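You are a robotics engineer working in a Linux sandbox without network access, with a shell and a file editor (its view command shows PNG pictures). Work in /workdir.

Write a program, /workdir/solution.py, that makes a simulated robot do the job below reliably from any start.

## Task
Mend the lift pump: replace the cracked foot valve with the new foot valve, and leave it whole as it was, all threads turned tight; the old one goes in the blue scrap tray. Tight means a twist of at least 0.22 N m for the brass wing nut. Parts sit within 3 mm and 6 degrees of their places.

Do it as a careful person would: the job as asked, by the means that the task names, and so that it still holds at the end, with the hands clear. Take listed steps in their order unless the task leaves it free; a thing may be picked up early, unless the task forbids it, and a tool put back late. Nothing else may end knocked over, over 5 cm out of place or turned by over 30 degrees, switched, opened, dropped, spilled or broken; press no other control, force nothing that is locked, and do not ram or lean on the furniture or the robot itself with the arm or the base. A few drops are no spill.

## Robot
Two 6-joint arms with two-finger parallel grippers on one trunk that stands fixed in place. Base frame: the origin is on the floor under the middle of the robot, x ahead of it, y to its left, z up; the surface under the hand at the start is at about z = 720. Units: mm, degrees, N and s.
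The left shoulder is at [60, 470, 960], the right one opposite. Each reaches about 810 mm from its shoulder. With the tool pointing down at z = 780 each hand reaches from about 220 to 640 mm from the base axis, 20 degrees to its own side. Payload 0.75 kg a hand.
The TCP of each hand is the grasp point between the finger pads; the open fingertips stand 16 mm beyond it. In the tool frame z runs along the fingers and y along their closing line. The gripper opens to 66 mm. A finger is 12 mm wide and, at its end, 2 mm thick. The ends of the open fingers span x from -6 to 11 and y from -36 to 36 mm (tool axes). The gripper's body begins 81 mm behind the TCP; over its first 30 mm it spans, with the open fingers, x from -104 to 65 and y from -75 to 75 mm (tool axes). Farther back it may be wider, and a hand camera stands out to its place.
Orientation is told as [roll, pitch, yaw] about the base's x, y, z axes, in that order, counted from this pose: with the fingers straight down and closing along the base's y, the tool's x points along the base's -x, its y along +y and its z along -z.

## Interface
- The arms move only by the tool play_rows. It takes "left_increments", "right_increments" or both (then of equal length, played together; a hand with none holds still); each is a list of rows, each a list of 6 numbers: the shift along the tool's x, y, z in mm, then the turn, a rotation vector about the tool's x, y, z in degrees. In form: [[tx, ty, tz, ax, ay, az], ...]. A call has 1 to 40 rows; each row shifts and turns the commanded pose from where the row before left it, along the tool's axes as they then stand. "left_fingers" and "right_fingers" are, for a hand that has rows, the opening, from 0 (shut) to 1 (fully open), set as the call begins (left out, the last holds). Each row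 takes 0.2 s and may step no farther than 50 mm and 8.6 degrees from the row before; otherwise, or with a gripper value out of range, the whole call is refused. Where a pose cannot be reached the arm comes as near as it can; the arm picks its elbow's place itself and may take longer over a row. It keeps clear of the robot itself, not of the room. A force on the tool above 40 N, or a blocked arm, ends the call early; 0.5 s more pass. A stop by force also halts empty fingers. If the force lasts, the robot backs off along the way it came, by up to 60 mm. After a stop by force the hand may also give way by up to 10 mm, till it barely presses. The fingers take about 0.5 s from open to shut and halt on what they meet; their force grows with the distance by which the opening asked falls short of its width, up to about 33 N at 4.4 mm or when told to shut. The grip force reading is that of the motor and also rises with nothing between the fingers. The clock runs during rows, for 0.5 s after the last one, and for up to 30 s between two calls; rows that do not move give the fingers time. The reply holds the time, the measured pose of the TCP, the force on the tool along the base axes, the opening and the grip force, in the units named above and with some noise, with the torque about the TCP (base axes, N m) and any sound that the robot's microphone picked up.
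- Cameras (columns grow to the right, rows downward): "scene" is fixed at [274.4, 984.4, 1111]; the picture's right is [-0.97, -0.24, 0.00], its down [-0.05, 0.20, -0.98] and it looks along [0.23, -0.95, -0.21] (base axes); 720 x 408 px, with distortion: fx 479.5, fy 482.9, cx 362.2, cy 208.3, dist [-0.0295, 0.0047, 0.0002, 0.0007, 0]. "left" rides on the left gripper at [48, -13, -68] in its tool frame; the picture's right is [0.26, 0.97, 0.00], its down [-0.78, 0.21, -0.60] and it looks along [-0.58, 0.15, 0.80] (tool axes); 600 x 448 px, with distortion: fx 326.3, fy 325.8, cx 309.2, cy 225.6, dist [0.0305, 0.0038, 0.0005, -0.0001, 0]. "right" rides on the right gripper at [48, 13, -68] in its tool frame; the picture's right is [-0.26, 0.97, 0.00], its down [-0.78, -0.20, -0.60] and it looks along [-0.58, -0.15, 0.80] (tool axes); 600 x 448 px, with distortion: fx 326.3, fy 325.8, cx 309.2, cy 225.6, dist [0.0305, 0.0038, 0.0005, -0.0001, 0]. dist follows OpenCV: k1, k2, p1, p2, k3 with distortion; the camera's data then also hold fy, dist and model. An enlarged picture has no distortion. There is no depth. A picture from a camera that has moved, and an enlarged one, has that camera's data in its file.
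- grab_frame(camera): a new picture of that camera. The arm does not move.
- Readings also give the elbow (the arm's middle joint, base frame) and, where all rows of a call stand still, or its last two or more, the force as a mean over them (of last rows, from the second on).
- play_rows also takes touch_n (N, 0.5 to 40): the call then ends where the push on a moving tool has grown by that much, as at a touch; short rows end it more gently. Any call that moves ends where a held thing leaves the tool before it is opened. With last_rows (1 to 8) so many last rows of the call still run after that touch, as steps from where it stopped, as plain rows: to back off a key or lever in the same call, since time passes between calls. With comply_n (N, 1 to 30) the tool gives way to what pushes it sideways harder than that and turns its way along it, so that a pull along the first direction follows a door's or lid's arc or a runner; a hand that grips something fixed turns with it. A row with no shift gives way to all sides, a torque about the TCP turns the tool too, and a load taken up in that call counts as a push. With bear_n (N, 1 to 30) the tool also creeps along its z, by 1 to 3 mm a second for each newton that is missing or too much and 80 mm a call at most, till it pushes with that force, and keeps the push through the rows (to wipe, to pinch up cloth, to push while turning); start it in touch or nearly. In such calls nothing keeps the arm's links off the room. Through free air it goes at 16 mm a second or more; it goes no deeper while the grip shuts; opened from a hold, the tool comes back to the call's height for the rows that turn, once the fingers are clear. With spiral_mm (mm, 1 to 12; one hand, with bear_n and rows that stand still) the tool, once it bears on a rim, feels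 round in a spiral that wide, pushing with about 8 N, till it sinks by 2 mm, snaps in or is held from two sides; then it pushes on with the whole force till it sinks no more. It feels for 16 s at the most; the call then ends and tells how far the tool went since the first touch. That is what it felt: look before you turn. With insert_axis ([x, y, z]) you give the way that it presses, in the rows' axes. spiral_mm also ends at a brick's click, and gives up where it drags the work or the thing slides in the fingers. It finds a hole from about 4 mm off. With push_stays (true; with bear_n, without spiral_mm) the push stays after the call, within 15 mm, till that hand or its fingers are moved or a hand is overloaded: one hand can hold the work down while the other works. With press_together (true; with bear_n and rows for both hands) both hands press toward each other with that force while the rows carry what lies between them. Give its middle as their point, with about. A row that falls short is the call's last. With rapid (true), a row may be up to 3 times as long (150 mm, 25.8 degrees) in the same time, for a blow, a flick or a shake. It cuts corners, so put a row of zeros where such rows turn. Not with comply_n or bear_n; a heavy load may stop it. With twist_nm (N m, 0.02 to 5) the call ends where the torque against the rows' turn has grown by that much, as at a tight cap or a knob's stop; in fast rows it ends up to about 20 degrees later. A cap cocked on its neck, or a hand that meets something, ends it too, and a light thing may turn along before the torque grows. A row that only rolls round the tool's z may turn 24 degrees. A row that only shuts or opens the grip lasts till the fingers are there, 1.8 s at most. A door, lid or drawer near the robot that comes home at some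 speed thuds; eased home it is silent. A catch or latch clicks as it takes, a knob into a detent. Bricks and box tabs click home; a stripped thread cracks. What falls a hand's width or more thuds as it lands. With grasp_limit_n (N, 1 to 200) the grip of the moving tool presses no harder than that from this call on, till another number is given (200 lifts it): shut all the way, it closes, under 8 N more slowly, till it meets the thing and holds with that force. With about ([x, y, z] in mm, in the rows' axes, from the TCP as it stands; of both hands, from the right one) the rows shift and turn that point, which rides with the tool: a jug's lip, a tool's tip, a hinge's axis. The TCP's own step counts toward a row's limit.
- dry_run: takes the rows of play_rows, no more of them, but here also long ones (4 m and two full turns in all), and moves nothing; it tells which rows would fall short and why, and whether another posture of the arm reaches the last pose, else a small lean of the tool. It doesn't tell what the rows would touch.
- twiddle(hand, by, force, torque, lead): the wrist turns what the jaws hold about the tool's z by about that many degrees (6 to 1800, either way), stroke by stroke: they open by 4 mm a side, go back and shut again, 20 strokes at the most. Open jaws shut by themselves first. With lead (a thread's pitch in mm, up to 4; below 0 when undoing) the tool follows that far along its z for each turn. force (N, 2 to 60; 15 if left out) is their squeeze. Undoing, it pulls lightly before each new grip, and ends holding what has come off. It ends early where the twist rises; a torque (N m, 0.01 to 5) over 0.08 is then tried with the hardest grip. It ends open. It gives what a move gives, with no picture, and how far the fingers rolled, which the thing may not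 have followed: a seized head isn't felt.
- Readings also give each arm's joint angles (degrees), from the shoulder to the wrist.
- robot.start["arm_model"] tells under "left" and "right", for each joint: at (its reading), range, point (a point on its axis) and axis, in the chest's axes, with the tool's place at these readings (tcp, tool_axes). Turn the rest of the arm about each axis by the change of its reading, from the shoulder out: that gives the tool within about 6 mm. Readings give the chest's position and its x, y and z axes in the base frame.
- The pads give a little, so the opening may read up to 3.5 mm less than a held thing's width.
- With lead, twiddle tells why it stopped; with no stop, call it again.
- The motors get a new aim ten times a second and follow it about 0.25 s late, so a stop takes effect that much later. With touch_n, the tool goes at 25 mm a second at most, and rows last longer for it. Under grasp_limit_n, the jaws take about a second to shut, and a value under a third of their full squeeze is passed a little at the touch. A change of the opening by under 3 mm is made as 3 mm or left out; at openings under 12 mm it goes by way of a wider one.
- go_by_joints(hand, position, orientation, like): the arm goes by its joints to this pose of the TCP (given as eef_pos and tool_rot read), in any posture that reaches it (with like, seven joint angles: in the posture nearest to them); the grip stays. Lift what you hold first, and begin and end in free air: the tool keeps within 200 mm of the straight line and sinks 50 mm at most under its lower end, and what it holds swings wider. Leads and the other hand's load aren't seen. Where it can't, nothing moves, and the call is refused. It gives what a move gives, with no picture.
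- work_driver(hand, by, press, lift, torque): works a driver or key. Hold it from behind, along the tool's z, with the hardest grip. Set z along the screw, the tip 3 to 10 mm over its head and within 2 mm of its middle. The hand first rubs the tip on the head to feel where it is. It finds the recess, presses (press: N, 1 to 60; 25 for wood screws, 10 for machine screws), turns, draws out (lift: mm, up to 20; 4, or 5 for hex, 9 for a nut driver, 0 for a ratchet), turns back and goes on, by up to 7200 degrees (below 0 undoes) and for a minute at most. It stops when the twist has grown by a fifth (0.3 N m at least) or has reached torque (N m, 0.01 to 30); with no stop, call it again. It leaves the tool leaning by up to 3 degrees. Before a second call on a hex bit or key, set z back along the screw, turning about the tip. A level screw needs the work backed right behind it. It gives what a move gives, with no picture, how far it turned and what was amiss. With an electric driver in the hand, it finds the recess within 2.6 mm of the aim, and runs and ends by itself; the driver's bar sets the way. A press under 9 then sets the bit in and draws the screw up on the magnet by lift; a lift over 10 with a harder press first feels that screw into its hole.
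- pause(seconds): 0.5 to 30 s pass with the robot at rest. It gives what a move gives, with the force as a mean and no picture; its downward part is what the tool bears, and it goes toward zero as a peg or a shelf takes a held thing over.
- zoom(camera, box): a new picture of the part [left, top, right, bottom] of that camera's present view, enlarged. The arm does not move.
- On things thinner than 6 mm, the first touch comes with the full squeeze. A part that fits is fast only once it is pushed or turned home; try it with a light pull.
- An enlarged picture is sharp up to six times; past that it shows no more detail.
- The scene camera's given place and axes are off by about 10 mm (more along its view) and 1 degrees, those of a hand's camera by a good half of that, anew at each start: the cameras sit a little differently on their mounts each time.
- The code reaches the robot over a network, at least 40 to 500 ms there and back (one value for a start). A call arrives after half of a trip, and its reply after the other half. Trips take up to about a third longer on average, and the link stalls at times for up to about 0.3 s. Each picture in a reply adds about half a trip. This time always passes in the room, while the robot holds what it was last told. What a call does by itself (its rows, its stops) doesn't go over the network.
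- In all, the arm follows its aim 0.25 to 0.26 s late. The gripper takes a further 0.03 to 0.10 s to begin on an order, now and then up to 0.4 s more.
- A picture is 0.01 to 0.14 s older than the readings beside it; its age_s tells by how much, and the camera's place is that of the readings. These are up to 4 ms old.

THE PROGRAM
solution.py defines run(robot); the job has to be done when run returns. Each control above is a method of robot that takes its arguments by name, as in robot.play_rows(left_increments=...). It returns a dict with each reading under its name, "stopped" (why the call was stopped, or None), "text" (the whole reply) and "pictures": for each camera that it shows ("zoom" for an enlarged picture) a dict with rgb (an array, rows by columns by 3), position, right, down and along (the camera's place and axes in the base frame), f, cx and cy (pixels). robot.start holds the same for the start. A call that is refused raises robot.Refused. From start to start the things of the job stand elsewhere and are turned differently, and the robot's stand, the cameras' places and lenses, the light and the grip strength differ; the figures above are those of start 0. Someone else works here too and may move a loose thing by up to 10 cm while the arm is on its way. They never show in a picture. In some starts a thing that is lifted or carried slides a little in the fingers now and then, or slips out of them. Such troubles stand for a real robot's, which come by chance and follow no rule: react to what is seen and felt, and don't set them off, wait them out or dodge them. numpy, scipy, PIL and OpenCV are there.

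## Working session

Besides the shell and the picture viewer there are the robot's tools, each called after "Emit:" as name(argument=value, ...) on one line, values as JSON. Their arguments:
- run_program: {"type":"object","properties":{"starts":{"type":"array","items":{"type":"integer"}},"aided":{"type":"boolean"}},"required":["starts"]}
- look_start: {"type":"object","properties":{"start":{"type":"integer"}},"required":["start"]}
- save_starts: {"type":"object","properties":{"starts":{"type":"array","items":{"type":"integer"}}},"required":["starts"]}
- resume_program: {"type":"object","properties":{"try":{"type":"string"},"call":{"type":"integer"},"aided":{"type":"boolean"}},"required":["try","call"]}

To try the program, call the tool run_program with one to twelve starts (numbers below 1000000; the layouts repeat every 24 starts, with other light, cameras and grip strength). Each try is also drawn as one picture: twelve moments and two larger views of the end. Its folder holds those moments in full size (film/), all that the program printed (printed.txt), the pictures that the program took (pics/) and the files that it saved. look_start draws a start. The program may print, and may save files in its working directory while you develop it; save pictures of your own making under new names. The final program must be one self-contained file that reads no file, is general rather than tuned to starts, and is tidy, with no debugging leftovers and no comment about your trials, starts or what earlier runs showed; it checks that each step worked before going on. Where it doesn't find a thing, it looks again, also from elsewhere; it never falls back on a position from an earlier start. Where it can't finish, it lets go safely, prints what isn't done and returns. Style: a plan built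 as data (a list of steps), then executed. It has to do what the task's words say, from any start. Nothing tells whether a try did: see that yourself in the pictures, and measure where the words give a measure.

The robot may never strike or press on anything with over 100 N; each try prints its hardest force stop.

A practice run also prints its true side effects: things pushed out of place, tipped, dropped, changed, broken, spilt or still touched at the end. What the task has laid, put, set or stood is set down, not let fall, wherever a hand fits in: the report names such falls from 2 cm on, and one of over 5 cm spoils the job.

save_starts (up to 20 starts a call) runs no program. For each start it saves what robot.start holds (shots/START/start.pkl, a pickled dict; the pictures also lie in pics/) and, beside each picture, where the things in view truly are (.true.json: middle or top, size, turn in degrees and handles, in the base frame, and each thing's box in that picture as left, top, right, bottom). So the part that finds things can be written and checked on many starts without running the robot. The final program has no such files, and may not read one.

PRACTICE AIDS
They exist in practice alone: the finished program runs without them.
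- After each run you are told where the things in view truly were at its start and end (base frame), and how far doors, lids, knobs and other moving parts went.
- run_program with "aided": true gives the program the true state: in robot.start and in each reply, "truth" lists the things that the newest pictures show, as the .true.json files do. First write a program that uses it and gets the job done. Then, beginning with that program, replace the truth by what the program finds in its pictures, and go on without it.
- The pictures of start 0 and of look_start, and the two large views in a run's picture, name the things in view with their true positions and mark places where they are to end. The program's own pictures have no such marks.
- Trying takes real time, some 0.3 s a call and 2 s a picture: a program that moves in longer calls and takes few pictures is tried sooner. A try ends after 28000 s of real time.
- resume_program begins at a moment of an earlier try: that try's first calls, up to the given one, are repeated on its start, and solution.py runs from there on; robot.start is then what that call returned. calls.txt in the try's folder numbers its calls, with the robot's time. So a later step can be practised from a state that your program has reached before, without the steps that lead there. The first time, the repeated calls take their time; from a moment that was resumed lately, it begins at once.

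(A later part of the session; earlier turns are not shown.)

```bash
cd /workdir && cat src/f_bench.py
```

```text
# ---------------------------------------------------------------- knowing where things are

# How far a part may be from where it is thought to be: along and about x, y and z.
SEATED = np.array([0.7, 0.7, 0.4, 0.3, 0.3, 2.0])
SHIFTED = np.array([1.5, 1.5, 3.0, 1.0, 1.0, 5.0])
ON_ROD = np.array([0.3, 0.3, 0.5, 0.3, 0.3, 12.0])
SLIDING = np.array([0.7, 0.7, 5.0, 0.3, 0.3, 0.0])
ON_TABLE = np.array([10.0, 10.0, 0.0, 0.0, 0.0, 10.0])
FALLEN = np.array([10.0, 10.0, 0.5, 2.5, 2.5, 18.0])
RIDING = np.array([0.4, 0.4, 0.3, 0.3, 0.3, 3.0])
HANGING = np.array([0.7, 0.7, 3.0, 1.5, 0.5, 2.0])
IN_HAND = np.array([2.0, 0.8, 2.0, 1.0, 2.5, 4.0])  # in the tool's axes, at the fingertips
HAND = "hand"

# The hand keeps out from behind the pump, where the leaflet leans, and off the robot's own stand.
BEHIND_PUMP = np.array([(0.55 * z, y, z) for z in range(0, 340, 14) for y in range(-350, 351, 14)])
OWN_STAND = np.array([(x, y, z) for y in range(-640, 641, 16)
                      for x, z in ((185, 790), (185, 815), (185, 840), (160, 840), (140, 840), (140, 880), (140, 920))])


class Bench:
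    """Where each part is thought to be: in the world, in the hand, or riding on another part."""

    def __init__(self, arm):
        self.arm, self.carriers = arm, {}
        self.places = {name: seat for name, seat in SEATS.items() if name != "new valve"}

    def where(self, name, places=None, tool=None):
        T, carrier = (places or self.places)[name], self.carriers.get(name)
        if carrier == HAND:
            return (self.arm.tool if tool is None else tool) @ T
        return T if carrier is None else self.where(carrier, places, tool) @ T

    def put(self, name, T, carrier=None):
        """Notes that a part has this pose in the world and from now on moves with the carrier."""
        frame = self.arm.tool if carrier == HAND else self.where(carrier) if carrier else np.eye(4)
        self.places[name], self.carriers[name] = inv(frame) @ T, carrier

    def riders(self, carrier):
        direct = [name for name, its in self.carriers.items() if its == carrier]
        return direct + [name for rider in direct for name in self.riders(rider)]

    def with_head(self, name, spread):
        """What is loose when a part is: the head has some play on the barrel that carries it."""
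        return {name: spread, **({"head": RIDING} if self.carriers.get("head") == name else {})}

    def fit(self, shot, loose, guess, error, eye=None):
        """Fits the camera and the loose parts, each free by its six spreads, to a picture."""
        view, q = shot
        calibration = self.arm.calibration
        camera, root, mount = calibration.camera(q), calibration.root, calibration.mount()
        known = {**self.places, **guess}
        traced = list(dict.fromkeys([*loose, *(rider for name in loose for rider in self.riders(name)), "base"]))
        names = traced + [name for name in known if name not in traced]
        spreads = np.array([FALLEN if spread is ON_TABLE and not stands(known[name]) else spread
                            for name, spread in loose.items()]).reshape(-1, 6)
        pivots = [TIP if loose[name] is IN_HAND else known[name][:3, 3] for name in loose]
        fingers = finger_bodies(mount, self.arm.opening)

        def places(x):
            moves = np.zeros(spreads.shape)
            moves[spreads > 0] = x[6:] * spreads[spreads > 0]
            return {**known, **{name: pose(pivot + move[:3], move[3:]) @ shifted(known[name], -pivot)
                                for name, move, pivot in zip(loose, moves, pivots)}}

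        def bodies(x):
            there, moved = camera @ nudge(root @ x[:6]), places(x)
            tool, from_world = there @ inv(mount), inv(there)
            return [(SHAPES[name], from_world @ self.where(name, moved, tool)) for name in names] + fingers

        x = np.zeros(6 + np.count_nonzero(spreads))
        if eye is not None:
            x[:6] = np.linalg.solve(root, six(inv(camera) @ eye))
        reaches = narrowing(view, norm(apply(bodies(x)[0][1], BOUNDS[names[0]].middle)), error)
        fit = Fit(view, bodies, len(traced), x, reaches)
        fit.names, fit.places, fit.guess = traced, places(fit.x), guess
        fit.own = {name: [traced.index(part) for part in (name, *self.riders(name))] for name in traced}
        return fit

    def look(self, loose, error=4.0, guesses=({},), shot=None, eye=None):
        """Takes in what a picture shows of the loose parts. Gives the names of those that it shows.

        Of several guesses at the first part the best is taken; the first wins if it is good or nearly as good.
        """
        shot = shot or self.arm.picture()
        calibration, fits = self.arm.calibration, []
        calibration.expect(shot[1])
        for guess in guesses:
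            seats = {name: SEATS[name] for name in loose if loose[name] is SEATED}
            fits.append(self.fit(shot, loose, {**seats, **guess}, error, eye))
            own = fits[0].own[fits[0].names[0]]
            if fits[0].share(own) > 0.8:
                break
        fit = max(fits, key=lambda f: f.merit(own) + 3 * (f is fits[0]))
        seen = [name for name in loose if fit.shows(fit.own[name], 0.36 if loose[name] is SEATED else 0.45)
                and not fit.lacks(fit.own[name][:1])]
        if len(seen) < len(loose):
            guess = {name: T for name, T in fit.guess.items() if name in seen}
            fit = self.fit(shot, {name: loose[name] for name in seen}, guess, error, eye)
        if not fit.shows():
            return []
        mount = calibration.mount()
        calibration.learn(fit.x[:6], fit.cov[:6, :6])
        for name in seen:
            in_hand = self.carriers.get(name) == HAND
            self.places[name] = (calibration.mount() @ inv(mount) if in_hand else np.eye(4)) @ fit.places[name]
        return seen + ["base"] * fit.shows(fit.own["base"])

    def over_tray(self, point):
        return "tray" in self.places and np.all(np.abs(apply(inv(self.where("tray")), point)[:2]) < TRAY)

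    def unexplained(self, name, shot):
        """Which pixels show neither the fingers nor a known thing that could be taken for this part."""
        (view, q), calibration = shot, self.arm.calibration
        from_world = inv(calibration.camera(q))
        bodies = [(SHAPES[other], from_world @ self.where(other)) for other in self.places
                  if other != name and other not in self.riders(name)]
        grid = np.stack(np.meshgrid(*(np.arange(1.5, n, 4) for n in view.size)), -1)
        paint = cast(bodies + finger_bodies(calibration.mount(), self.arm.opening), view.rays(grid.reshape(-1, 2)))[1]
        grounds = [NONE, WOOD, PAPER, BLUE, *{GREEN} - {hull.paint for hull in SHAPES[name]}]
        free = np.isin(paint, grounds).reshape(grid.shape[:2]).astype(np.float32)
        return cv2.resize(cv2.erode(free, np.ones((3, 3))), view.rgb.shape[1::-1])

    def shelves(self, name):
        """What a loose part can come to rest on, over the table: the middle and the half size of each top."""
        plate = (upright(0, 0, PLATE_TOP), PLATE)
        if kind_of(name) in ("nut", "knob"):
            return [plate, (raised(self.where("head"), HEAD_TOP), HEAD)]
        return [(SEATS[name], np.full(2, 15)), plate] if name in SEATS else []

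    def hints(self, name, shot, middle, reach):
        """Where on the table, in the tray or on the pump, within reach of the middle, a part's colours show."""
        camera, marks, places = self.arm.calibration.camera(shot[1]), MARKS.get(name) or MARKS[kind_of(name)], []
        for x, y in spots(shot[0], camera, marks, middle, reach, 3, self.unexplained(name, shot)):
            low = np.array([x, y, 0.0])
            if (np.abs(low[:2]) - PLATE).max() > 0:
                places.append(low + (0, 0, TRAY_FLOOR * (name != "tray" and self.over_tray(low))))
            for shelf, half in self.shelves(name):
                high = low + (camera[:3, 3] - low) * shelf[2, 3] / camera[2, 3]
                in_foot = half is PLATE and norm(high[:2]) < FOOT
                if (np.abs(apply(inv(shelf), high)[:2]) - half).max() < 5 and not in_foot:
                    places.append(high)
        return places

    def spot(self, name, shot, places, guesses=()):
        """Tries a loose part in these poses, and in all that it may have at each of the places."""
        error, loose = 4 + BOUNDS[name].radius / 4, self.with_head(name, ON_TABLE)
        return any(name in self.look(loose, error, [{name: T} for T in (*guesses, *rests(name, place))], shot)
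                   for place in places)

    def obstacles(self, but=()):
        """Points on all that stands about, but for these parts and what the hand carries."""
        skipped = {*but, *self.riders(HAND), *(rider for name in but for rider in self.riders(name))}
        farthest = max(self.where(name)[0, 3] for name in self.places if name not in self.riders(HAND))
        return np.vstack([BEHIND_PUMP + (max(80, farthest + 35), 0, 0), apply(self.arm.calibration.stand(), OWN_STAND),
                          *(apply(self.where(name), SKINS[name]) for name in self.places if name not in skipped)])

    def room(self, tool, opening, points, cargo=()):
        """How near the hand at a pose, and the cargo in it, comes to the points."""
        local = apply(inv(tool), points[norm(points - tool[:3, 3]) < 280])
        beside = np.c_[local[:, 0], np.abs(local[:, 1]) - opening / 2, local[:, 2]]
        body = HANDS[self.arm.hand]
        lowest = min(apply(tool, hull.points)[:, 2].min() for hull in body)
        return min(lowest, *(hull.distance(local) for hull in body), *(hull.distance(beside) for hull in FINGERS[1]),
                   *(BOUNDS[name].distance(apply(inv(self.where(name, tool=np.eye(4))), local)) for name in cargo))

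    def is_narrow(self, tool, opening):
        return self.room(tool, opening, self.obstacles(), self.riders(HAND)) < 11

    def travel(self, goal, opening=None):
        """Goes up as little as needed, across, and down to the goal."""
        arm, points, cargo = self.arm, self.obstacles(), self.riders(HAND)
        start, widest = arm.tool, max(arm.opening, opening or 0)
        for height in max(start[2, 3], goal[2, 3]) + np.arange(0, 330, 15):
            up, over = raised(start, height - start[2, 3]), raised(goal, height - goal[2, 3])
            if all(self.room(T, widest, points, cargo) > 12 for T in arm.line(up, over, 100)):
                break
        else:
            raise Trouble("the hand finds no free way")
        if height > start[2, 3] and self.is_narrow(start, arm.opening):
            arm.move(up, speed=70)
            up = arm.tool
        if height > goal[2, 3] and self.is_narrow(goal, opening or arm.opening):
            arm.move(up, over, opening=opening)
            arm.settle(arm.within_reach(over), 1.0)
            arm.move(goal, speed=60)
        else:
            arm.move(up, over, goal, opening=opening)
```

```bash
cd /workdir && cat src/g_hand.py
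```

```text
# ---------------------------------------------------------------- handling parts

class Grip(NamedTuple):
    tips: float  # height of the fingertips over the part's underside
    forward: float  # where the part's axis lies on the x of an upright tool
    width: float
    opening: float
    approach: float  # how far over the grip the fingers are clear of the part
    weight: float = 0.0
    yaws: tuple = tuple(range(0, 360, 15))


GRIPS = {
    "knob": Grip(18, 3, 34.5, 60, 24),
    "plunger": Grip(119, 3, 9, 34, 17),
    "nut": Grip(5, 0, 17.3, 49, 22, yaws=(90, 270)),
    "barrel": Grip(77, 3, 55, FULL_OPENING, 42, 5.5, (58, 122, 238, 302)),
    "valve": Grip(13, 3, 20.5, 33, 16, yaws=tuple(range(0, 360, 5))),
}
# For a part that lies anyhow: the height on its axis at which it is widest, and how far off the fingers are clear of it.
WAISTS = {"knob": (25, 36), "nut": (17, 28), "valve": (2, 44)}
SEARCH_PLACES = np.array([(-170, 40), (-110, -260), (-110, 230), (-230, -120), (20, 170), (20, -170)])
LEANS = (0, -6, -12, -16, -20, -24, -28)


def hand_at(x, y, tips, yaw, lean=0.0, forward=0.0):
    """The tool's pose with its fingertips at this height, leant about their closing line."""
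    return upright(x, y, tips, yaw) @ pose(turn=(0, lean, 0)) @ DOWN @ pose((-forward, 0, -TIP[2]))


def grasp_of(name, yaw, lean):
    """The tool's pose in a part's own frame."""
    grip = GRIPS[kind_of(name)]
    return hand_at(0, 0, grip.tips, yaw, lean, 3 if lean else grip.forward)


def swivelled(T, turn):
    """A pose in the hand, turned about the fingertips."""
    return pose(TIP, turn) @ shifted(T, -TIP)


def any_way_round(T):
    return [T @ upright(0, 0, 0, yaw) for yaw in range(0, 360, 5)]


class Handler:
    """Finds, takes, carries and places parts."""

    def __init__(self, arm):
        self.arm, self.bench, self.grip = arm, Bench(arm), GRIPS["knob"]

    @property
    def held(self):
        return next(iter(self.bench.riders(HAND)), None)

    def grips(self):
        """Whether the fingers are as far apart as the part between them is wide."""
        return abs(self.arm.opening - self.grip.width) < 4

    def is_loose(self, name):
        """Whether a part is neither on the pump nor in the hand."""
        there = self.bench.where(name)
        return name not in SEATS or name != self.held and (norm(gap(there, SEATS[name])[:2]) > 12 or not stands(there))

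    def in_seat(self, name, within=2.5):
        """Whether a part sits within so many mm of its seat, the spout within twice as many degrees."""
        off = gap(self.bench.where(name), SEATS[name])
        return norm(off[:3]) < within and (name != "barrel" or abs(off[5]) < 2 * within) and name not in self.bench.riders(HAND)

    def anchors(self):
        """The pump's parts that are in their seats; they help to tell where the camera is."""
        return {name: SEATED for name in ("head", "barrel") if self.in_seat(name, 6)}

    # ---- seeing

    def watch(self, point, tips, yaws=range(0, 360, 30)):
        """Takes a picture of a place from this height."""
        points = self.bench.obstacles()
        views = [hand_at(point[0], point[1], tips, yaw, forward=-back) for yaw in yaws for back in (55, 120)]
        best = max(views, key=lambda T: self.ease(T, self.arm.opening, points, self.bench.riders(HAND), 0.1))
        self.bench.travel(best, None if self.held else FULL_OPENING)
        return self.arm.picture()

    def find(self, name):
        """Seeks a loose part: where it was last, wherever its colours show, and all over the space by the pump."""
        ahead, visited = list(SEARCH_PLACES), []
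        if name in self.bench.places:
            last = self.bench.where(name)[:2, 3]
            ahead = [last, *sorted(ahead, key=lambda place: norm(place - last))]
        ahead *= 2
        while ahead and len(visited) < 18:
            place = ahead.pop(0)
            again = any(norm(place - other) < 30 for other in visited)
            visited.append(place)
            try:
                shot = self.watch(place, 260, (-90, 90)) if again else self.watch(place, 170)
            except Slip:
                raise
            except Trouble:
                continue
            hints = [hint for hint in self.bench.hints(name, shot, place, 330) if hint[0] < 170]
            if self.bench.spot(name, shot, hints):
                return
            ahead = [hint[:2] for hint in hints[:1] if all(norm(hint[:2] - other) > 40 for other in visited)] + ahead
        raise Trouble(f"the {name} is nowhere to be seen")

    def sight(self, name, shot=None):
        """Looks for a part at or near its known place."""
        bench, shot = self.bench, shot or self.arm.picture()
        there = bench.where(name)
        if self.is_loose(name):
            place = (*middle_of(name, there)[:2], apply(there, SKINS[name])[:, 2].min())
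            return bench.spot(name, shot, [place], [there]) or bench.spot(name, shot, bench.hints(name, shot, place, 130))
        if kind_of(name) == "nut":
            on_rod = upright(*SEATS[name][:2, 3], there[2, 3], yaw_of(there))
            guesses = [{name: on_rod @ upright(0, 0, 0, yaw)} for yaw in (0, -25, 25, -55, 55, 90)]
            return name in bench.look({name: ON_ROD, **self.anchors()}, 3, guesses, shot)
        anchors = {other: SEATED for other in self.anchors() if other not in (name, *bench.riders(name))}
        if name in ("plunger", "knob"):
            heights = [there[2, 3] - SEATS[name][2, 3], *np.linspace(0, PLUNGER_STROKE, 7)]
            return name in bench.look({name: SLIDING, **anchors}, 4, [{name: raised(SEATS[name], h)} for h in heights], shot)
        guesses = [{}] + [{name: there @ upright(0, 0, 0, yaw)} for yaw in (-9, 9) if name == "barrel"]
        return name in bench.look({name: SEATED if self.in_seat(name, 6) else SHIFTED, **anchors}, 4, guesses, shot)

    def locate(self, name):
        """Looks for a part from where the hand is; then, if it should be on the pump, from two sides; then all over."""
        if self.sight(name):
            return
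        x, y, z = middle_of(name, self.bench.where(name))
        views = (self.watch((x, y), max(170, z + 100), range(0, 91 * side, 30 * side)) for side in SIDES)
        if self.is_loose(name) or not any(self.sight(name, shot) for shot in views):
            if kind_of(name) not in HEADINGS:
                raise Trouble(f"the {name} is not seen")
            self.find(name)

    def check_hold(self, others=None):
        """Measures how the held part sits in the fingers."""
        bench, name = self.bench, self.held
        loose = {**bench.with_head(name, IN_HAND), **(others or {})}
        swung = [{name: swivelled(bench.places[name], (0, angle, 0)) @ upright(0, 0, 0, spin)}
                 for spin in ((0, -22, 22) if kind_of(name) == "nut" else [0]) for angle in (0, -12, 12, -24, 24)]
        if not (self.grips() and (name in bench.look(loose, 4) or name in bench.look(loose, 8, swung))):
            raise Trouble(f"the {name} is not in the fingers as it should be")

    # ---- choosing

    def ease(self, tool, opening, points, cargo=(), strain=3.0):
        """How well the hand fits at a pose: its room in mm, less for a long reach or a far turn of the wrist."""
        arm, roll = self.arm, self.arm.roll_at(tool)
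        return (min(self.bench.room(tool, opening, points, cargo), 22) - strain * max(0, arm.stretch(tool) - arm.REACH + 2)
                - 3 * max(0, abs(roll) - 160) - 0.01 * abs(roll) - 0.015 * abs(roll - arm.q[5]))

    def upright_grasp(self, name, destinations=(), rise=30.0):
        """The most upright grasp that has room, and reach to rise this far, here and at one of the destinations."""
        grip, points, there = GRIPS[kind_of(name)], self.bench.obstacles([name]), self.bench.where(name)

        def ease(tool):
            return min(self.ease(raised(tool, height), grip.opening, points) for height in (0, rise))

        rated = [(-99, -99, None)]
        for lean in LEANS:
            grasps = sorted((grasp_of(name, yaw, lean) for yaw in grip.yaws), key=lambda G: -ease(there @ G))
            for G in grasps[:1 if len(grip.yaws) > 4 else 4]:
                if self.is_loose(name) and not self.arm.can_take(there @ G):
                    continue
                both = min(ease(there @ G), max(max(ease(T @ G) for T in destinations or [there]), -4))
                rated.append((min(both, 8) + 0.02 * both - 0.12 * abs(lean), ease(there @ G), G))
            if max(entry[0] for entry in rated) > 5:
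                break
        _, room, grasp = max(rated, key=lambda entry: entry[0])
        if room < (1 if self.is_loose(name) and kind_of(name) in WAISTS else -6):
            raise Cramped(f"the hand has no room at the {name}")
        return grip, grasp

    def most_promising(self, rated, what):
        """Of (rating, tool pose, thing), the thing with the best rating whose pose the joints can take."""
        for rating, tool, thing in sorted(rated, key=lambda entry: -entry[0]):
            if rating > -25 and self.arm.can_take(tool) and self.arm.can_take(raised(tool, 40)):
                return thing
        raise Trouble(f"the hand has no room to {what}")

    def rough_grasp(self, name):
        """Any grasp that has room; best, on a fallen part, is one across its axis and leant the way it has fallen."""
        (waist, approach), points, there = WAISTS[kind_of(name)], self.bench.obstacles([name]), self.bench.where(name)
        body, tilt, rated = apply(there, SKINS[name]), tilt_of(there), []
        heading = np.degrees(np.arctan2(there[1, 2], there[0, 2])) if 25 < tilt < 155 else yaw_of(there)
        for turn in range(0, 360, 30):
            across = not stands(there) and (turn % 180 == 0 or tilt > 155 and kind_of(name) != "nut")
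            point = apply(there, (0, 0, waist)) if across else middle_of(name, there)
            for lean in range(-42, 43, 7):
                tool = hand_at(*point, heading + turn, lean, 3) @ pose((0, 0, 8))
                tool = raised(tool, max(0, body[:, 2].min() - 1 - apply(tool, FINGERS[1][0].points)[:, 2].min()))
                local = apply(inv(tool), body)
                opening = min(FULL_OPENING, 2 * np.abs(local[np.abs(local[:, 0] - 3) < 14, 1]).max() + 16)
                ease = min(self.ease(tool @ pose((0, 0, -back)), opening, points) for back in (0, approach + 25))
                gain = -50 - abs(lean) / 4 if not across else abs(lean) if tilt > 155 else lean * np.cos(np.radians(turn))
                rating = min(3 * ease, 12 + 0.1 * ease) + 0.2 * min(gain, max(tilt - 55, 0))
                rated.append((rating, tool, (Grip(waist, 3, np.nan, opening, approach), inv(there) @ tool)))
        return self.most_promising(rated, f"take the {name}")

    def most_upright(self, name, place):
        """The most nearly upright pose in which the hand can bring the held part to a place."""
        points, rated = self.bench.obstacles(), []
        for yaw in range(0, 360, 20):
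            for lean in range(-48, 49, 6):
                T = resting(name, hand_at(0, 0, 0, yaw, lean) @ self.bench.places[name], place)
                tool = self.tool_for(name, T)
                next_grasp = hand_at(*place[:2], 15, yaw, -0.8 * lean)
                ease = min(self.ease(G, self.grip.opening, points) for G in (tool, tool if stands(T) else next_grasp))
                rated.append((min(3 * ease, 15 + 0.1 * ease) - 0.15 * tilt_of(T) - 0.02 * abs(lean), tool, T))
        return self.most_promising(rated, f"stand the {name} up")

    def free_place(self, name, margin=0.0):
        """A place on the table near the pump that leaves the hand room, both there and at all other things."""
        arm, bench, tall = self.arm, self.bench, name == "barrel"
        points = np.vstack([apply(bench.where(other), SKINS[other])[::3] for other in bench.places
                            if other not in bench.riders(HAND)])
        need, rated = np.where(points[:, 2] > 70, 105, 55) + 50 * tall + margin, []
        for x, y in ((x, y) for x in range(-260, 1, 20) for y in range(-260, 301, 20)):
            ahead = apply(inv(arm.calibration.stand()), (x, y, 0))[0]
            stretch = arm.stretch(hand_at(x, y, 100 + 100 * tall, 0))
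            spare = min((norm(points[:, :2] - (x, y)) - need).min(), ahead - 310 - margin,
                        arm.REACH - 25 - margin - stretch, stretch - 290)
            rated.append((min(spare, 15) * 4 - 0.5 * np.hypot(x, y), x, y))
        return np.array([*max(rated)[1:], 0.0])

    def tool_for(self, name, T):
        """The tool's pose that gives the held part, or one that rides on it, this pose."""
        return T @ inv(self.bench.where(name, tool=np.eye(4)))

    def easiest(self, name, poses, strain=3.0):
        points = self.bench.obstacles()
        return max(poses, key=lambda T: self.ease(self.tool_for(name, T), self.grip.opening, points, strain=strain))

    # ---- taking

    def adjust(self, goal, within, name):
        """Moves the hand a short way to a goal over a part, as exactly as the room about it allows."""
        arm, bench = self.arm, self.bench
        goal = arm.within_reach(goal)
        if bench.room(raised(goal, 15), arm.opening, bench.obstacles([name]), bench.riders(HAND)) > 11:
            return arm.settle(goal, within)
        for _ in range(3):
            off = gap(arm.tool, goal)
            if norm(off[:2]) > max(within, 1.2) or abs(off[2]) > 2:
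                arm.move(goal, speed=40)

    def close_in(self, name, choose):
        """Brings the open fingers round a part, looking twice on the way. `choose` gives the grip and the grasp."""
        arm, bench = self.arm, self.bench
        stood = stands(bench.where(name))

        def hover(height):
            tool = bench.where(name) @ grasp
            return raised(tool, height) if grip in GRIPS.values() or not self.is_loose(name) else tool @ pose((0, 0, -height))

        def is_still_there(within):
            before = hover(0)
            self.locate(name)
            if stands(bench.where(name)) != stood:
                raise Trouble(f"the {name} does not lie as it seemed to")
            off = gap(before, hover(0))
            return norm(off[:3]) < within and norm(off[3:]) < 20 and norm(gap(arm.tool, before)[:3]) < grip.approach + 45

        for _ in range(6):
            grip, grasp = choose()
            self.grip = grip
            bench.travel(hover(grip.approach + 25), grip.opening)
            if is_still_there(20):
                self.adjust(hover(grip.approach), 1.5, name)
                if is_still_there(5):
                    self.adjust(hover(grip.approach), 1.2, name)
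                    arm.feel(hover(0), speed=40)
                    return arm.touch_up(hover(0))
        raise Trouble(f"the hand could not be lined up with the {name}")

    def shut_on(self, name):
        self.arm.grip(0)
        if not self.grips():
            raise Trouble(f"the fingers missed the {name}")

    def hold(self, name):
        """Notes that the part is in the hand, midway between the fingers, which square it if it is nearly so."""
        self.bench.put(name, self.bench.where(name), HAND)
        T = self.bench.places[name]
        if abs(T[1, 2]) < 0.4:
            T = swivelled(T, np.degrees(np.cross(T[:3, 2], T[:3, 2] * (1, 0, 1))))
        self.bench.places[name] = shifted(T, (0, -middle_of(name, T)[1], 0))
        self.arm.load = self.grip.weight

    def reach_for(self, name, destinations=(), rise=30.0):
        """Shuts the fingers on a part that stands upright."""
        self.close_in(name, lambda: self.upright_grasp(name, destinations, rise))
        self.shut_on(name)

    def is_handy(self, name):
        """Whether a part stands upright where the hand has room for it."""
        try:
            return stands(self.bench.where(name)) and bool(self.upright_grasp(name))
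        except Cramped:
            return False

    def make_handy(self, name):
        """Brings a loose part into the open and stands it up: it is taken leaning one way and set down leaning the other."""
        for _ in range(7):
            if kind_of(name) not in WAISTS or not self.is_loose(name) or self.is_handy(name):
                return
            self.close_in(name, lambda: self.rough_grasp(name))
            if 3 < self.arm.grip(0) < self.grip.opening - 4:
                self.hold(name)
                self.arm.move(raised(self.arm.tool, 35), speed=60)
                self.lay_aside()
            else:
                self.back_off()
            self.locate(name)
        raise Trouble(f"the {name} could not be stood up in the open")

    def suits(self, name, destinations):
        """Whether the hand, as it holds a part, has room to bring it to one of these poses."""
        points = self.bench.obstacles()
        return any(self.ease(self.tool_for(name, T), self.grip.opening, points) > 4 for T in destinations)

    def pick_up(self, name, destinations=(), rise=30.0):
        """Lifts a part, unless it is in the hand already. A hold that suits no destination is changed in the open."""
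        for last in (False, True):
            if self.held != name:
                self.make_handy(name)
                self.reach_for(name, destinations, rise)
                self.hold(name)
                self.arm.move(raised(self.arm.tool, 28), speed=60)
            self.check_hold()
            if last or not destinations or self.suits(name, destinations):
                return
            self.park(name)

    # ---- placing

    def back_off(self):
        """Opens the fingers and draws them up clear of the part. Empty ones, which could jam, open afterward."""
        arm = self.arm
        arm.load = 0.0
        arm.relax()
        if arm.opening > 3 and arm.grip(self.grip.opening) < self.grip.opening - 4:
            arm.grip(arm.opening - 3)
        arm.move(raised(arm.tool, self.grip.approach + 12), speed=60)
        if arm.opening < self.grip.opening - 4:
            arm.grip(self.grip.opening)

    def set_down(self, name, place, by_sight=True):
        """Lowers the held part till it rests in this pose, and lets it go."""
        arm, bench = self.arm, self.bench
        floor = apply(place, SKINS[name])[:, 2].min()
        bench.travel(self.tool_for(name, raised(place, 36)))
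        if by_sight:
            self.check_hold()
        arm.move(self.tool_for(name, raised(place, 10)), speed=60)
        sunk = raised(arm.tool, floor - 5 - apply(bench.where(name), SKINS[name])[:, 2].min())
        arm.load = 0.0
        arm.feel(sunk)
        there = bench.where(name)
        turn = upright(0, 0, 0, yaw_of(there)) if stands(place) else there
        bench.put(name, resting(name, turn, (*middle_of(name, there)[:2], floor)))
        self.back_off()

    def park(self, name):
        """Sees to it that a part which is off the pump stands on the table."""
        if self.held == name:
            self.set_down(name, self.easiest(name, any_way_round(pose(self.free_place(name)))))
        self.locate(name)
        self.make_handy(name)

    def line_up(self, name, T, within, others=None):
        """Brings the held part to a pose in free air, by sight."""
        for _ in range(4):
            self.check_hold(others)
            off = gap(self.bench.where(name), T)
            if norm(off[:2]) < within and abs(off[2]) < 2.5 and norm(off[3:]) < 1.5:
                return
            self.adjust(self.tool_for(name, T), within * 0.7, name)

    def insert(self, name, seat, force, within):
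        """Lowers the held part to its seat and presses on it. Tells whether it is down, to within this height."""
        arm, bench = self.arm, self.bench
        if arm.feel(raised(arm.tool, seat[2, 3] - bench.where(name)[2, 3]), speed=20):
            raise Trouble(f"something is in the way of the {name}")
        arm.bear(-force - arm.load)
        self.check_hold(self.anchors())
        off = gap(seat, bench.where(name))
        return -3 < off[2] < within and norm(off[:2]) < 3.5

    def lay_aside(self):
        """Sets the held part down at a free place, as nearly upright as the hand can."""
        name = self.held
        self.set_down(name, self.most_upright(name, self.free_place(name, 45)), by_sight=False)

    def rises(self):
        """Lifts the hand a little. Tells whether what it holds has let it."""
        before = self.arm.tool
        self.arm.feel(raised(before, 22))
        return self.arm.tool[2, 3] > before[2, 3] + 7

    def recover(self, trouble, afresh):
        """Gets the hand clear after a trouble, and finds a part that has left the fingers or is stuck fast.

        A part that is still held is kept, unless the step is to begin afresh or the hold has changed.
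        """
        bench, name = self.bench, self.held
        if name is None:
            return self.back_off()
        if self.arm.opening > 3 and not isinstance(trouble, Slip) and self.rises():
            if self.grips() and not afresh:
                return
            self.lay_aside()
        else:
            there = bench.where(name)
            seated = norm(gap(there, SEATS[name])[:2]) < 12
            height = THREAD_TOP if kind_of(name) == "nut" else SEATS[name][2, 3]
            bench.put(name, upright(*there[:2, 3], height if seated else 0, yaw_of(there)))
            self.back_off()
        self.locate(name)
```

```bash
cd /workdir && cat src/h_job.py
```

```text
# ---------------------------------------------------------------- the job

TIGHT_READING = 0.65  # N m at the wrist, its friction included: well over the 0.22 that a nut needs
BARREL_LIFT, BARREL_EXIT = 34.0, (-100, 0, 5)
NUTS = ("left nut", "right nut")
LEANING_ON_NUT = GRIPS["nut"]._replace(tips=3, forward=3, opening=34)


def start_looking(robot):
    """Finds the pump, takes the nearer arm for the work, and learns where its camera sits."""
    arms = [Arm(robot, hand) for hand in ("left", "right")]
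    for view, doubt in first_views(robot, arms):
        fit = find_pump(view, raised(view.given, -TABLE_Z), doubt, (500, 0), 550, range(0, 360, 45))
        if fit:
            break
    else:
        raise Trouble("the pump is nowhere to be seen")
    arm, idle = sorted(arms, key=lambda a: norm(a.shoulder[:2] - fit.pump[:2, 3]))
    if abs(idle.tool[1, 3] - idle.shoulder[1]) > 100:
        idle.move(hand_at(380, idle.shoulder[1], max(idle.tool[2, 3] - TIP[2], 300), 0))
    arm.calibration = Calibration(arm.chain, raised(fit.pump, TABLE_Z), arm.given_mount, np.eye(6))
    return arm


def first_views(robot, arms):
    """Pictures of the table, from more and more places, with how far off each camera may be."""
    scene, hand = [10, 10, 12, 1, 1, 1], [10, 10, 10, 3, 3, 3]
    yield View(robot.start["pictures"]["scene"]), scene
    yield View(robot.grab_frame(camera="scene")["pictures"]["scene"]), scene
    for share in (0.7, 0.35, 1.0):
        for arm in arms:
            arm.move(hand_at(330, share * arm.shoulder[1], 330, 0))
            yield arm.picture()[0], hand


class Job(Handler):
    """The steps of the repair. Each raises Trouble unless it has worked."""

    def measure_pump(self):
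        """Learns where the camera sits on the hand, and where the hand truly is, from all sides of the pump."""
        arm, bench = self.arm, self.bench
        for x, y, yaw in ((-150, 0, 0), (-130, 130, -60), (-130, -130, 60), (-220, 0, 0)):
            arm.move(hand_at(x, y, 280, yaw), opening=FULL_OPENING)
            shots = [(arm.picture(), arm.opening)]
            arm.grip(24)
            shots.append((arm.picture(), arm.opening))
            arm.grip(FULL_OPENING)
            mount = find_mount([(shot[0], opening) for shot, opening in shots], arm.given_mount)
            (view, q), _ = shots[0]
            fit = mount and find_pump(view, arm.calibration.tool(q) @ mount[0], [4, 4, 4, 3, 3, 3], (0, 0), 250, (0, -25, 25))
            if fit:
                break
        else:
            raise Trouble("the hand's camera does not find the pump")
        arm.calibration = Calibration(arm.chain, inv(arm.calibration.stand()) @ fit.pump, *mount)
        good = "base" in bench.look(self.anchors(), shot=(view, q), eye=inv(fit.pump) @ fit.camera)
        for x, y, tips, yaw in ((-60, 130, 225, -75), (-90, -110, 225, 75), (-120, 0, 190, 0)):
            bench.travel(hand_at(x, y, tips, yaw))
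            good += "base" in bench.look(self.anchors(), 12)
        if good < 3:
            raise Trouble("the pictures of the pump do not agree")

    def take_off(self, name, loosen):
        """Frees a part from the pump, unless it is free already, and stands it on the table."""
        if self.held != name and not self.is_loose(name):
            loosen(self, name)
        self.park(name)

    def pull_off(self, knob):
        """The knob is a push fit: it draws the plunger up to the head, then comes off."""
        arm, bench = self.arm, self.bench
        self.reach_for(knob, rise=SEATS[knob][2, 3] + PLUNGER_STROKE + 32 - bench.where(knob)[2, 3])
        self.hold(knob)
        start = raised(arm.tool, SEATS[knob][2, 3] - bench.where(knob)[2, 3])
        bench.put("plunger", raised(SEATS["plunger"], PLUNGER_STROKE))
        arm.load = 4.0
        arm.feel(raised(start, PLUNGER_STROKE))
        arm.load = 0.0
        for pull in (15, 20, 25, 30, 34):
            if arm.bear(pull, 5, start) or arm.tool[2, 3] > start[2, 3] + PLUNGER_STROKE + 12:
                break
        if arm.tool[2, 3] < start[2, 3] + PLUNGER_STROKE + 8:
            bench.put(knob, raised(SEATS[knob], PLUNGER_STROKE))
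            raise Trouble("the knob does not come off")
        arm.move(raised(start, PLUNGER_STROKE + 32))
        self.check_hold()

    def lower_plunger(self):
        """Pushes the plunger down by its rod, harder and harder, till it stands on the foot valve."""
        arm, bench, seat = self.arm, self.bench, SEATS["plunger"]
        for _ in range(4):
            self.reach_for("plunger", [seat], 0)
            bottom = raised(arm.tool, seat[2, 3] - bench.where("plunger")[2, 3])
            arm.load = -4.0
            arm.feel(bottom, speed=25)
            arm.load = 0.0
            for force in (8, 12, 16, 20, 24):
                before = arm.tool[2, 3]
                arm.bear(-force, over=bottom)
                if arm.tool[2, 3] < bottom[2, 3] + 1 and arm.tool[2, 3] > before - 1:
                    break
            bench.put("plunger", raised(seat, max(0, arm.tool[2, 3] - bottom[2, 3])))
            self.back_off()
            if self.sight("plunger") and self.in_seat("plunger", 2.5):
                return
        raise Trouble("the plunger does not go down")

    def nut_grasp(self, nut, way):
        """The grasp across a nut's wings that leaves the wrist most room to turn this way, leant if it is far off."""
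        arm, there = self.arm, self.bench.where(nut)
        for grip in (GRIPS["nut"], LEANING_ON_NUT):
            tools = [arm.within_reach(there @ hand_at(0, 0, grip.tips, yaw, 0, grip.forward)) for yaw in grip.yaws]
            tool = min((T for T in tools if abs(arm.roll_at(T)) < arm.ROLL), key=lambda T: way * arm.roll_at(T))
            if not leans(tool):
                break
        over_head = apply(tool, TIP)[2] - SEATS[nut][2, 3]
        return grip, inv(there) @ raised(tool, max(0, (5 if leans(tool) else 6.2) - over_head))

    def grip_nut(self, nut, way):
        """Takes a nut anew for a stroke this way. Upright fingers just roll back round it; leaning ones are lifted."""
        grip, grasp = self.nut_grasp(nut, way)
        off = norm(gap(self.arm.tool, self.bench.where(nut) @ grasp)[:3])
        if not (off < 14 and grip == GRIPS["nut"] and self.rolls_back(nut, way)):
            if off < 28:
                self.back_off()
            self.close_in(nut, lambda: self.nut_grasp(nut, way))
        self.shut_on(nut)

    def rolls_back(self, nut, way):
        """Opens the fingers and rolls them back round the nut. Tells whether that went freely."""
        arm, bench = self.arm, self.bench
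        arm.relax()
        arm.grip(GRIPS["nut"].opening)
        for first in (True, False):
            goal = bench.where(nut) @ self.nut_grasp(nut, way)[1]
            angle = arm.roll_at(goal) - arm.roll_at(arm.tool)
            if abs(angle) > 6:
                arm.touch_up(goal @ upright(0, 0, 0, angle))
                if arm.roll(angle, twist_nm=0.3):
                    return False
            if first and not self.sight(nut):
                return False
        arm.touch_up(goal)
        return True

    def angle_to(self, nut, height):
        """How far a nut has to turn on its thread to get to a height."""
        return (height - self.bench.where(nut)[2, 3]) / PITCH * 360

    def turn(self, nut, angle, **options):
        """Turns the gripped nut by this angle, or as far as the wrist can. Gives why it stopped, if it did.

        Leaning fingers would climb up the nut as it turns, so they bear down on it.
        """
        arm, bench = self.arm, self.bench
        if leans(arm.tool):
            arm.bear(-3, 1)
        if arm.opening < self.grip.width / 2:
            raise Trouble(f"the fingers slid off the {nut}")
        before, there = arm.q[5], bench.where(nut)
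        stopped = arm.roll(np.clip(angle, -arm.ROLL - before, arm.ROLL - before), **options)
        done = arm.q[5] - before
        height = np.clip(there[2, 3] + PITCH * done / 360, SEATS[nut][2, 3], THREAD_TOP)
        bench.put(nut, upright(*SEATS[nut][:2, 3], height, yaw_of(there) + done))
        return stopped

    def comes_off(self, nut):
        """Tries a light pull on the gripped nut, and lifts it away if it keeps following."""
        arm, bench = self.arm, self.bench
        arm.relax()
        tool, there = arm.tool, bench.where(nut)
        for rise in (4, 11):
            arm.bear(9 if leans(tool) else 7)
            if arm.tool[2, 3] < tool[2, 3] + rise:
                arm.relax()
                return False
        bench.put(nut, arm.tool @ inv(tool) @ there)
        self.hold(nut)
        arm.feel(raised(tool, 30))
        return True

    def unscrew(self, nut):
        """Turns a nut till a pull takes it off. Leaning fingers, which would cock a free nut, try it more often."""
        arm = self.arm
        for stroke in range(40):
            if stroke == 0 or arm.q[5] > arm.ROLL - 20:
                self.grip_nut(nut, 1)
            self.turn(nut, max(self.angle_to(nut, THREAD_TOP) - 150, 45) if leans(arm.tool) else 360)
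            if self.angle_to(nut, THREAD_TOP) < 430 and self.comes_off(nut):
                return self.check_hold()
        raise Trouble(f"the {nut} does not come off")

    def lift_out(self, barrel):
        """Lifts the barrel till its head is off the tie rods, then draws it out between them."""
        arm, bench = self.arm, self.bench
        for name in ("head", "plunger"):
            bench.put(name, bench.where(barrel) @ inv(SEATS[barrel]) @ SEATS[name], barrel)
        self.reach_for(barrel, rise=BARREL_LIFT)
        self.hold(barrel)
        goal = arm.tool
        for _ in range(3):
            goal[2, 3] = arm.tool[2, 3] + SEATS[barrel][2, 3] + BARREL_LIFT - bench.where(barrel)[2, 3]
            arm.feel(goal)
            arm.touch_up(goal)
            self.check_hold()
            if bench.where("head")[2, 3] > ROD_TOP + 7:
                return arm.move(shifted(arm.tool, BARREL_EXIT), speed=80)
        raise Trouble("the barrel does not come up")

    def is_scrapped(self):
        there = self.bench.where("old valve")
        return self.held != "old valve" and self.bench.over_tray(middle_of("old valve", there)) and there[2, 3] < 35

    def scrap_old_valve(self):
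        bench, name = self.bench, "old valve"
        if self.held != name:
            if self.is_scrapped() and not self.is_handy(name):
                return
            self.find("tray")
        self.pick_up(name)
        for _ in range(5):
            tray = bench.where("tray")
            places = [T for x in (0, -6, 6) for y in (0, -15, 15) for T in any_way_round(tray @ upright(x, y, TRAY_FLOOR))[::3]]
            place = self.easiest(name, places, strain=0.3)
            bench.travel(self.tool_for(name, raised(place, 90)))
            self.locate("tray")
            if norm(gap(tray, bench.where("tray"))[:2]) < 12:
                break
        else:
            raise Trouble("the hand could not be lined up with the tray")
        self.set_down(name, bench.where("tray") @ inv(tray) @ place)
        self.locate(name)
        if not self.is_scrapped():
            raise Trouble("the old valve is not in the tray")

    def fit_in(self, name, hover, force, within):
        """Takes a round part, lines it up this high over its seat, and lowers it in."""
        arm, bench = self.arm, self.bench
        self.pick_up(name, any_way_round(SEATS[name]))
        seat = self.easiest(name, any_way_round(raised(SEATS[name], hover + 10))) @ pose((0, 0, -hover - 10))
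        bench.travel(self.tool_for(name, raised(seat, hover + 10)))
        for _ in range(4):
            self.line_up(name, raised(seat, hover), 1.1, self.anchors())
            over = arm.tool
            if self.insert(name, seat, force, within):
                bench.put(name, bench.where(name))
                return self.back_off()
            arm.feel(over)
        raise Trouble(f"the {name} does not go into its place")

    def seat_new_valve(self):
        self.fit_in("new valve", 18, 4, 2.5)
        if not (self.sight("new valve") and self.in_seat("new valve")):
            raise Trouble("the new valve is not in its seat")

    def head_is_threaded(self):
        """Whether both ears of the head are down over the tie rods, not hanging on their ends."""
        if "head" not in self.bench.look({"head": HANGING}, 5):
            raise Trouble("the head is not seen")
        return apply(self.bench.where("head"), [(0, side * ROD_Y, 0) for side in SIDES])[:, 2].max() < ROD_TOP - 2

    def thread_head(self):
        """Lowers the barrel till the head that rides on it has taken both tie rods."""
        arm, bench = self.arm, self.bench
        for _ in range(5):
            self.line_up("head", upright(0, 0, ROD_TOP + 6), 0.8)
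            over, riding = arm.tool, bench.places["head"]
            arm.feel(raised(over, ROD_TOP - 6 - bench.where("head")[2, 3]), speed=20)
            for radius in (2.0, 3.5, None):
                if self.head_is_threaded():
                    return
                if radius:
                    arm.rub(radius)
            arm.feel(over)
            bench.places["head"] = riding
        raise Trouble("the head does not go over the tie rods")

    def seat_barrel(self):
        arm, bench, name = self.arm, self.bench, "barrel"
        if self.held != name and not self.is_loose(name):
            self.lift_out(name)
        self.pick_up(name, [SEATS[name]], BARREL_LIFT)
        over = raised(SEATS["head"], BARREL_LIFT)
        bench.travel(shifted(self.tool_for("head", over), BARREL_EXIT))
        self.check_hold()
        arm.move(raised(self.tool_for("head", over), 5), speed=60)
        self.thread_head()
        for _ in range(4):
            arm.feel(self.tool_for(name, raised(SEATS[name], 12)), speed=20)
            if self.insert(name, SEATS[name], 6, 2.5) and abs(yaw_of(bench.where(name))) < 3:
                break
        else:
            raise Trouble("the barrel does not go into its seat")
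        for part in ("head", name):
            bench.put(part, bench.where(part))
        bench.put("plunger", SEATS["plunger"])
        self.back_off()
        if not all(self.sight(part) and self.in_seat(part) for part in ("head", name)):
            raise Trouble("the barrel and its head are not down")

    def start_nut(self, nut):
        """Sets a nut on its tie rod and turns it till the thread holds."""
        arm, bench = self.arm, self.bench
        if self.held != nut and not self.is_loose(nut):
            self.unscrew(nut)
        ways = any_way_round(upright(*SEATS[nut][:2, 3], THREAD_TOP))
        self.pick_up(nut, ways[::3], 25)
        start = self.easiest(nut, [T for T in ways if -10 < arm.roll_at(self.tool_for(nut, T)) < 160])
        bench.travel(self.tool_for(nut, raised(start, 25)))
        for _ in range(5):
            self.line_up(nut, raised(start, 8), 1.0, self.anchors())
            over = arm.tool
            if not self.insert(nut, start, 6, 1.3):
                arm.feel(raised(over, 4))
                continue
            self.turn(nut, -80 if leans(arm.tool) else -180)
            if not self.comes_off(nut):
                return
        raise Trouble(f"the {nut} does not take its thread")

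    def run_down(self, nut):
        """Runs a nut down to just over the head, which one tight nut alone would tip."""
        stopped = None
        for _ in range(20):
            self.grip_nut(nut, -1)
            angle = self.angle_to(nut, SEATS[nut][2, 3] + 0.15)
            if angle > (-300 if stopped else -70):
                return self.back_off()
            stopped = self.turn(nut, angle, twist_nm=0.25)
        raise Trouble(f"the {nut} does not run down")

    def is_tight(self, nut):
        """Turns the gripped nut on in small steps till the wrist feels the full twist."""
        for _ in range(20):
            if abs(self.arm.reading("wrist_torque")[2]) > TIGHT_READING:
                return True
            self.turn(nut, -4)
        return False

    def tighten(self, nut):
        for _ in range(20):
            self.grip_nut(nut, -1)
            near = self.bench.where(nut)[2, 3] < SEATS[nut][2, 3] + 2
            if self.turn(nut, -360, step=10 if near else 23, twist_nm=0.25) and self.is_tight(nut):
                break
        else:
            raise Trouble(f"the {nut} does not get tight")
        self.back_off()
        if not (self.sight(nut) and self.in_seat(nut, 1.5)):
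            raise Trouble(f"the {nut} is tight but not down")

    def put_knob_on(self):
        self.arm.heard.clear()
        if self.held == "knob" or self.is_loose("knob"):
            self.fit_in("knob", 23, 8, 8)

    def press_knob(self):
        """Presses on the knob with shut fingertips, harder and harder, till it snaps home."""
        arm, bench = self.arm, self.bench
        tip = bench.where("knob")[2, 3] + SKINS["knob"][:, 2].max()
        top = arm.within_reach(hand_at(0, 0, tip, yaw_of(arm.tool), forward=TIP[0]))
        bench.travel(raised(top, 12), 0)
        self.adjust(raised(top, 8), 1.5, "knob")
        arm.feel(top, speed=20)
        for force in (8, 14, 20, 26, 31, 35):
            if any("snap" in sound for sound in arm.heard) or arm.bear(-force, 4, top):
                break
        arm.relax()
        arm.move(raised(top, 30), speed=60)
        arm.grip(FULL_OPENING)
        if not (self.sight("knob") and self.in_seat("knob", 2.5)):
            raise Trouble("the knob is not home")

    def check_tray(self):
        for name in ("tray", "old valve"):
            self.find(name)
        if not self.is_scrapped():
            self.scrap_old_valve()

    def inspect(self):
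        """Looks the pump over from three sides, and leaves the hand clear of all."""
        bench, parts = self.bench, ["barrel", "head", "knob", *NUTS]
        seen = set()
        for x, y, yaw in ((-90, -110, 60), (-60, 130, -75), (-130, 0, 0)):
            bench.travel(hand_at(x, y, 250, yaw))
            seen |= set(bench.look({name: ON_ROD if name in NUTS else SHIFTED for name in parts}))
        for name in parts:
            if name not in seen or not self.in_seat(name, 3):
                raise Trouble(f"the {name} is not in its place")

    def let_go(self):
        """Leaves the hand empty and clear when the job cannot be finished."""
        if self.held and self.arm.opening > 3:
            self.lay_aside()
        else:
            self.back_off()
        self.bench.travel(hand_at(-130, 0, 250, 0))


PLAN = [
    ("measure the pump", Job.measure_pump),
    ("find the new valve", Job.find, "new valve"),
    ("find the tray", Job.find, "tray"),
    ("pull the knob off", Job.take_off, "knob", Job.pull_off),
    ("push the plunger down", Job.lower_plunger),
    ("unscrew the left wing nut", Job.take_off, "left nut", Job.unscrew),
    ("unscrew the right wing nut", Job.take_off, "right nut", Job.unscrew),
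    ("lift off the barrel with its head and plunger", Job.take_off, "barrel", Job.lift_out),
    ("lay the cracked valve in the tray", Job.scrap_old_valve),
    ("seat the new valve", Job.seat_new_valve),
    ("put the barrel back with its head and plunger", Job.seat_barrel),
    ("start the left wing nut", Job.start_nut, "left nut"),
    ("run the left wing nut down", Job.run_down, "left nut"),
    ("start the right wing nut", Job.start_nut, "right nut"),
    ("screw the right wing nut tight", Job.tighten, "right nut"),
    ("screw the left wing nut tight", Job.tighten, "left nut"),
    ("try the right wing nut again", Job.tighten, "right nut"),
    ("put the knob on the plunger", Job.put_knob_on),
    ("press the knob home", Job.press_knob),
    ("see that the cracked valve lies in the tray", Job.check_tray),
    ("look the pump over", Job.inspect),
]
TRIES = 6


def attempt(job, step, things, refused):
    """Tries a step till it works. Gives the last trouble if it never does."""
    trouble = None
    for number in range(TRIES):
        try:
            if trouble:
                job.recover(trouble, afresh=number % 2 == 0)
            step(job, *things)
            return None
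        except (Trouble, refused) as error:
            trouble = error
            print(f"  {trouble}")
    return trouble


def run(robot):
    try:
        job = Job(start_looking(robot))
    except (Trouble, robot.Refused) as trouble:
        return print(f"Nothing is done: {trouble}.")
    for number, (words, step, *things) in enumerate(PLAN):
        print(words)
        trouble = attempt(job, step, things, robot.Refused)
        if trouble:
            attempt(job, Job.let_go, (), robot.Refused)
            return print(f"Stopped: {trouble}. Not done: {'; '.join(words for words, *_ in PLAN[number:])}.")
    print("The pump is mended and the cracked valve lies in the tray.")
```

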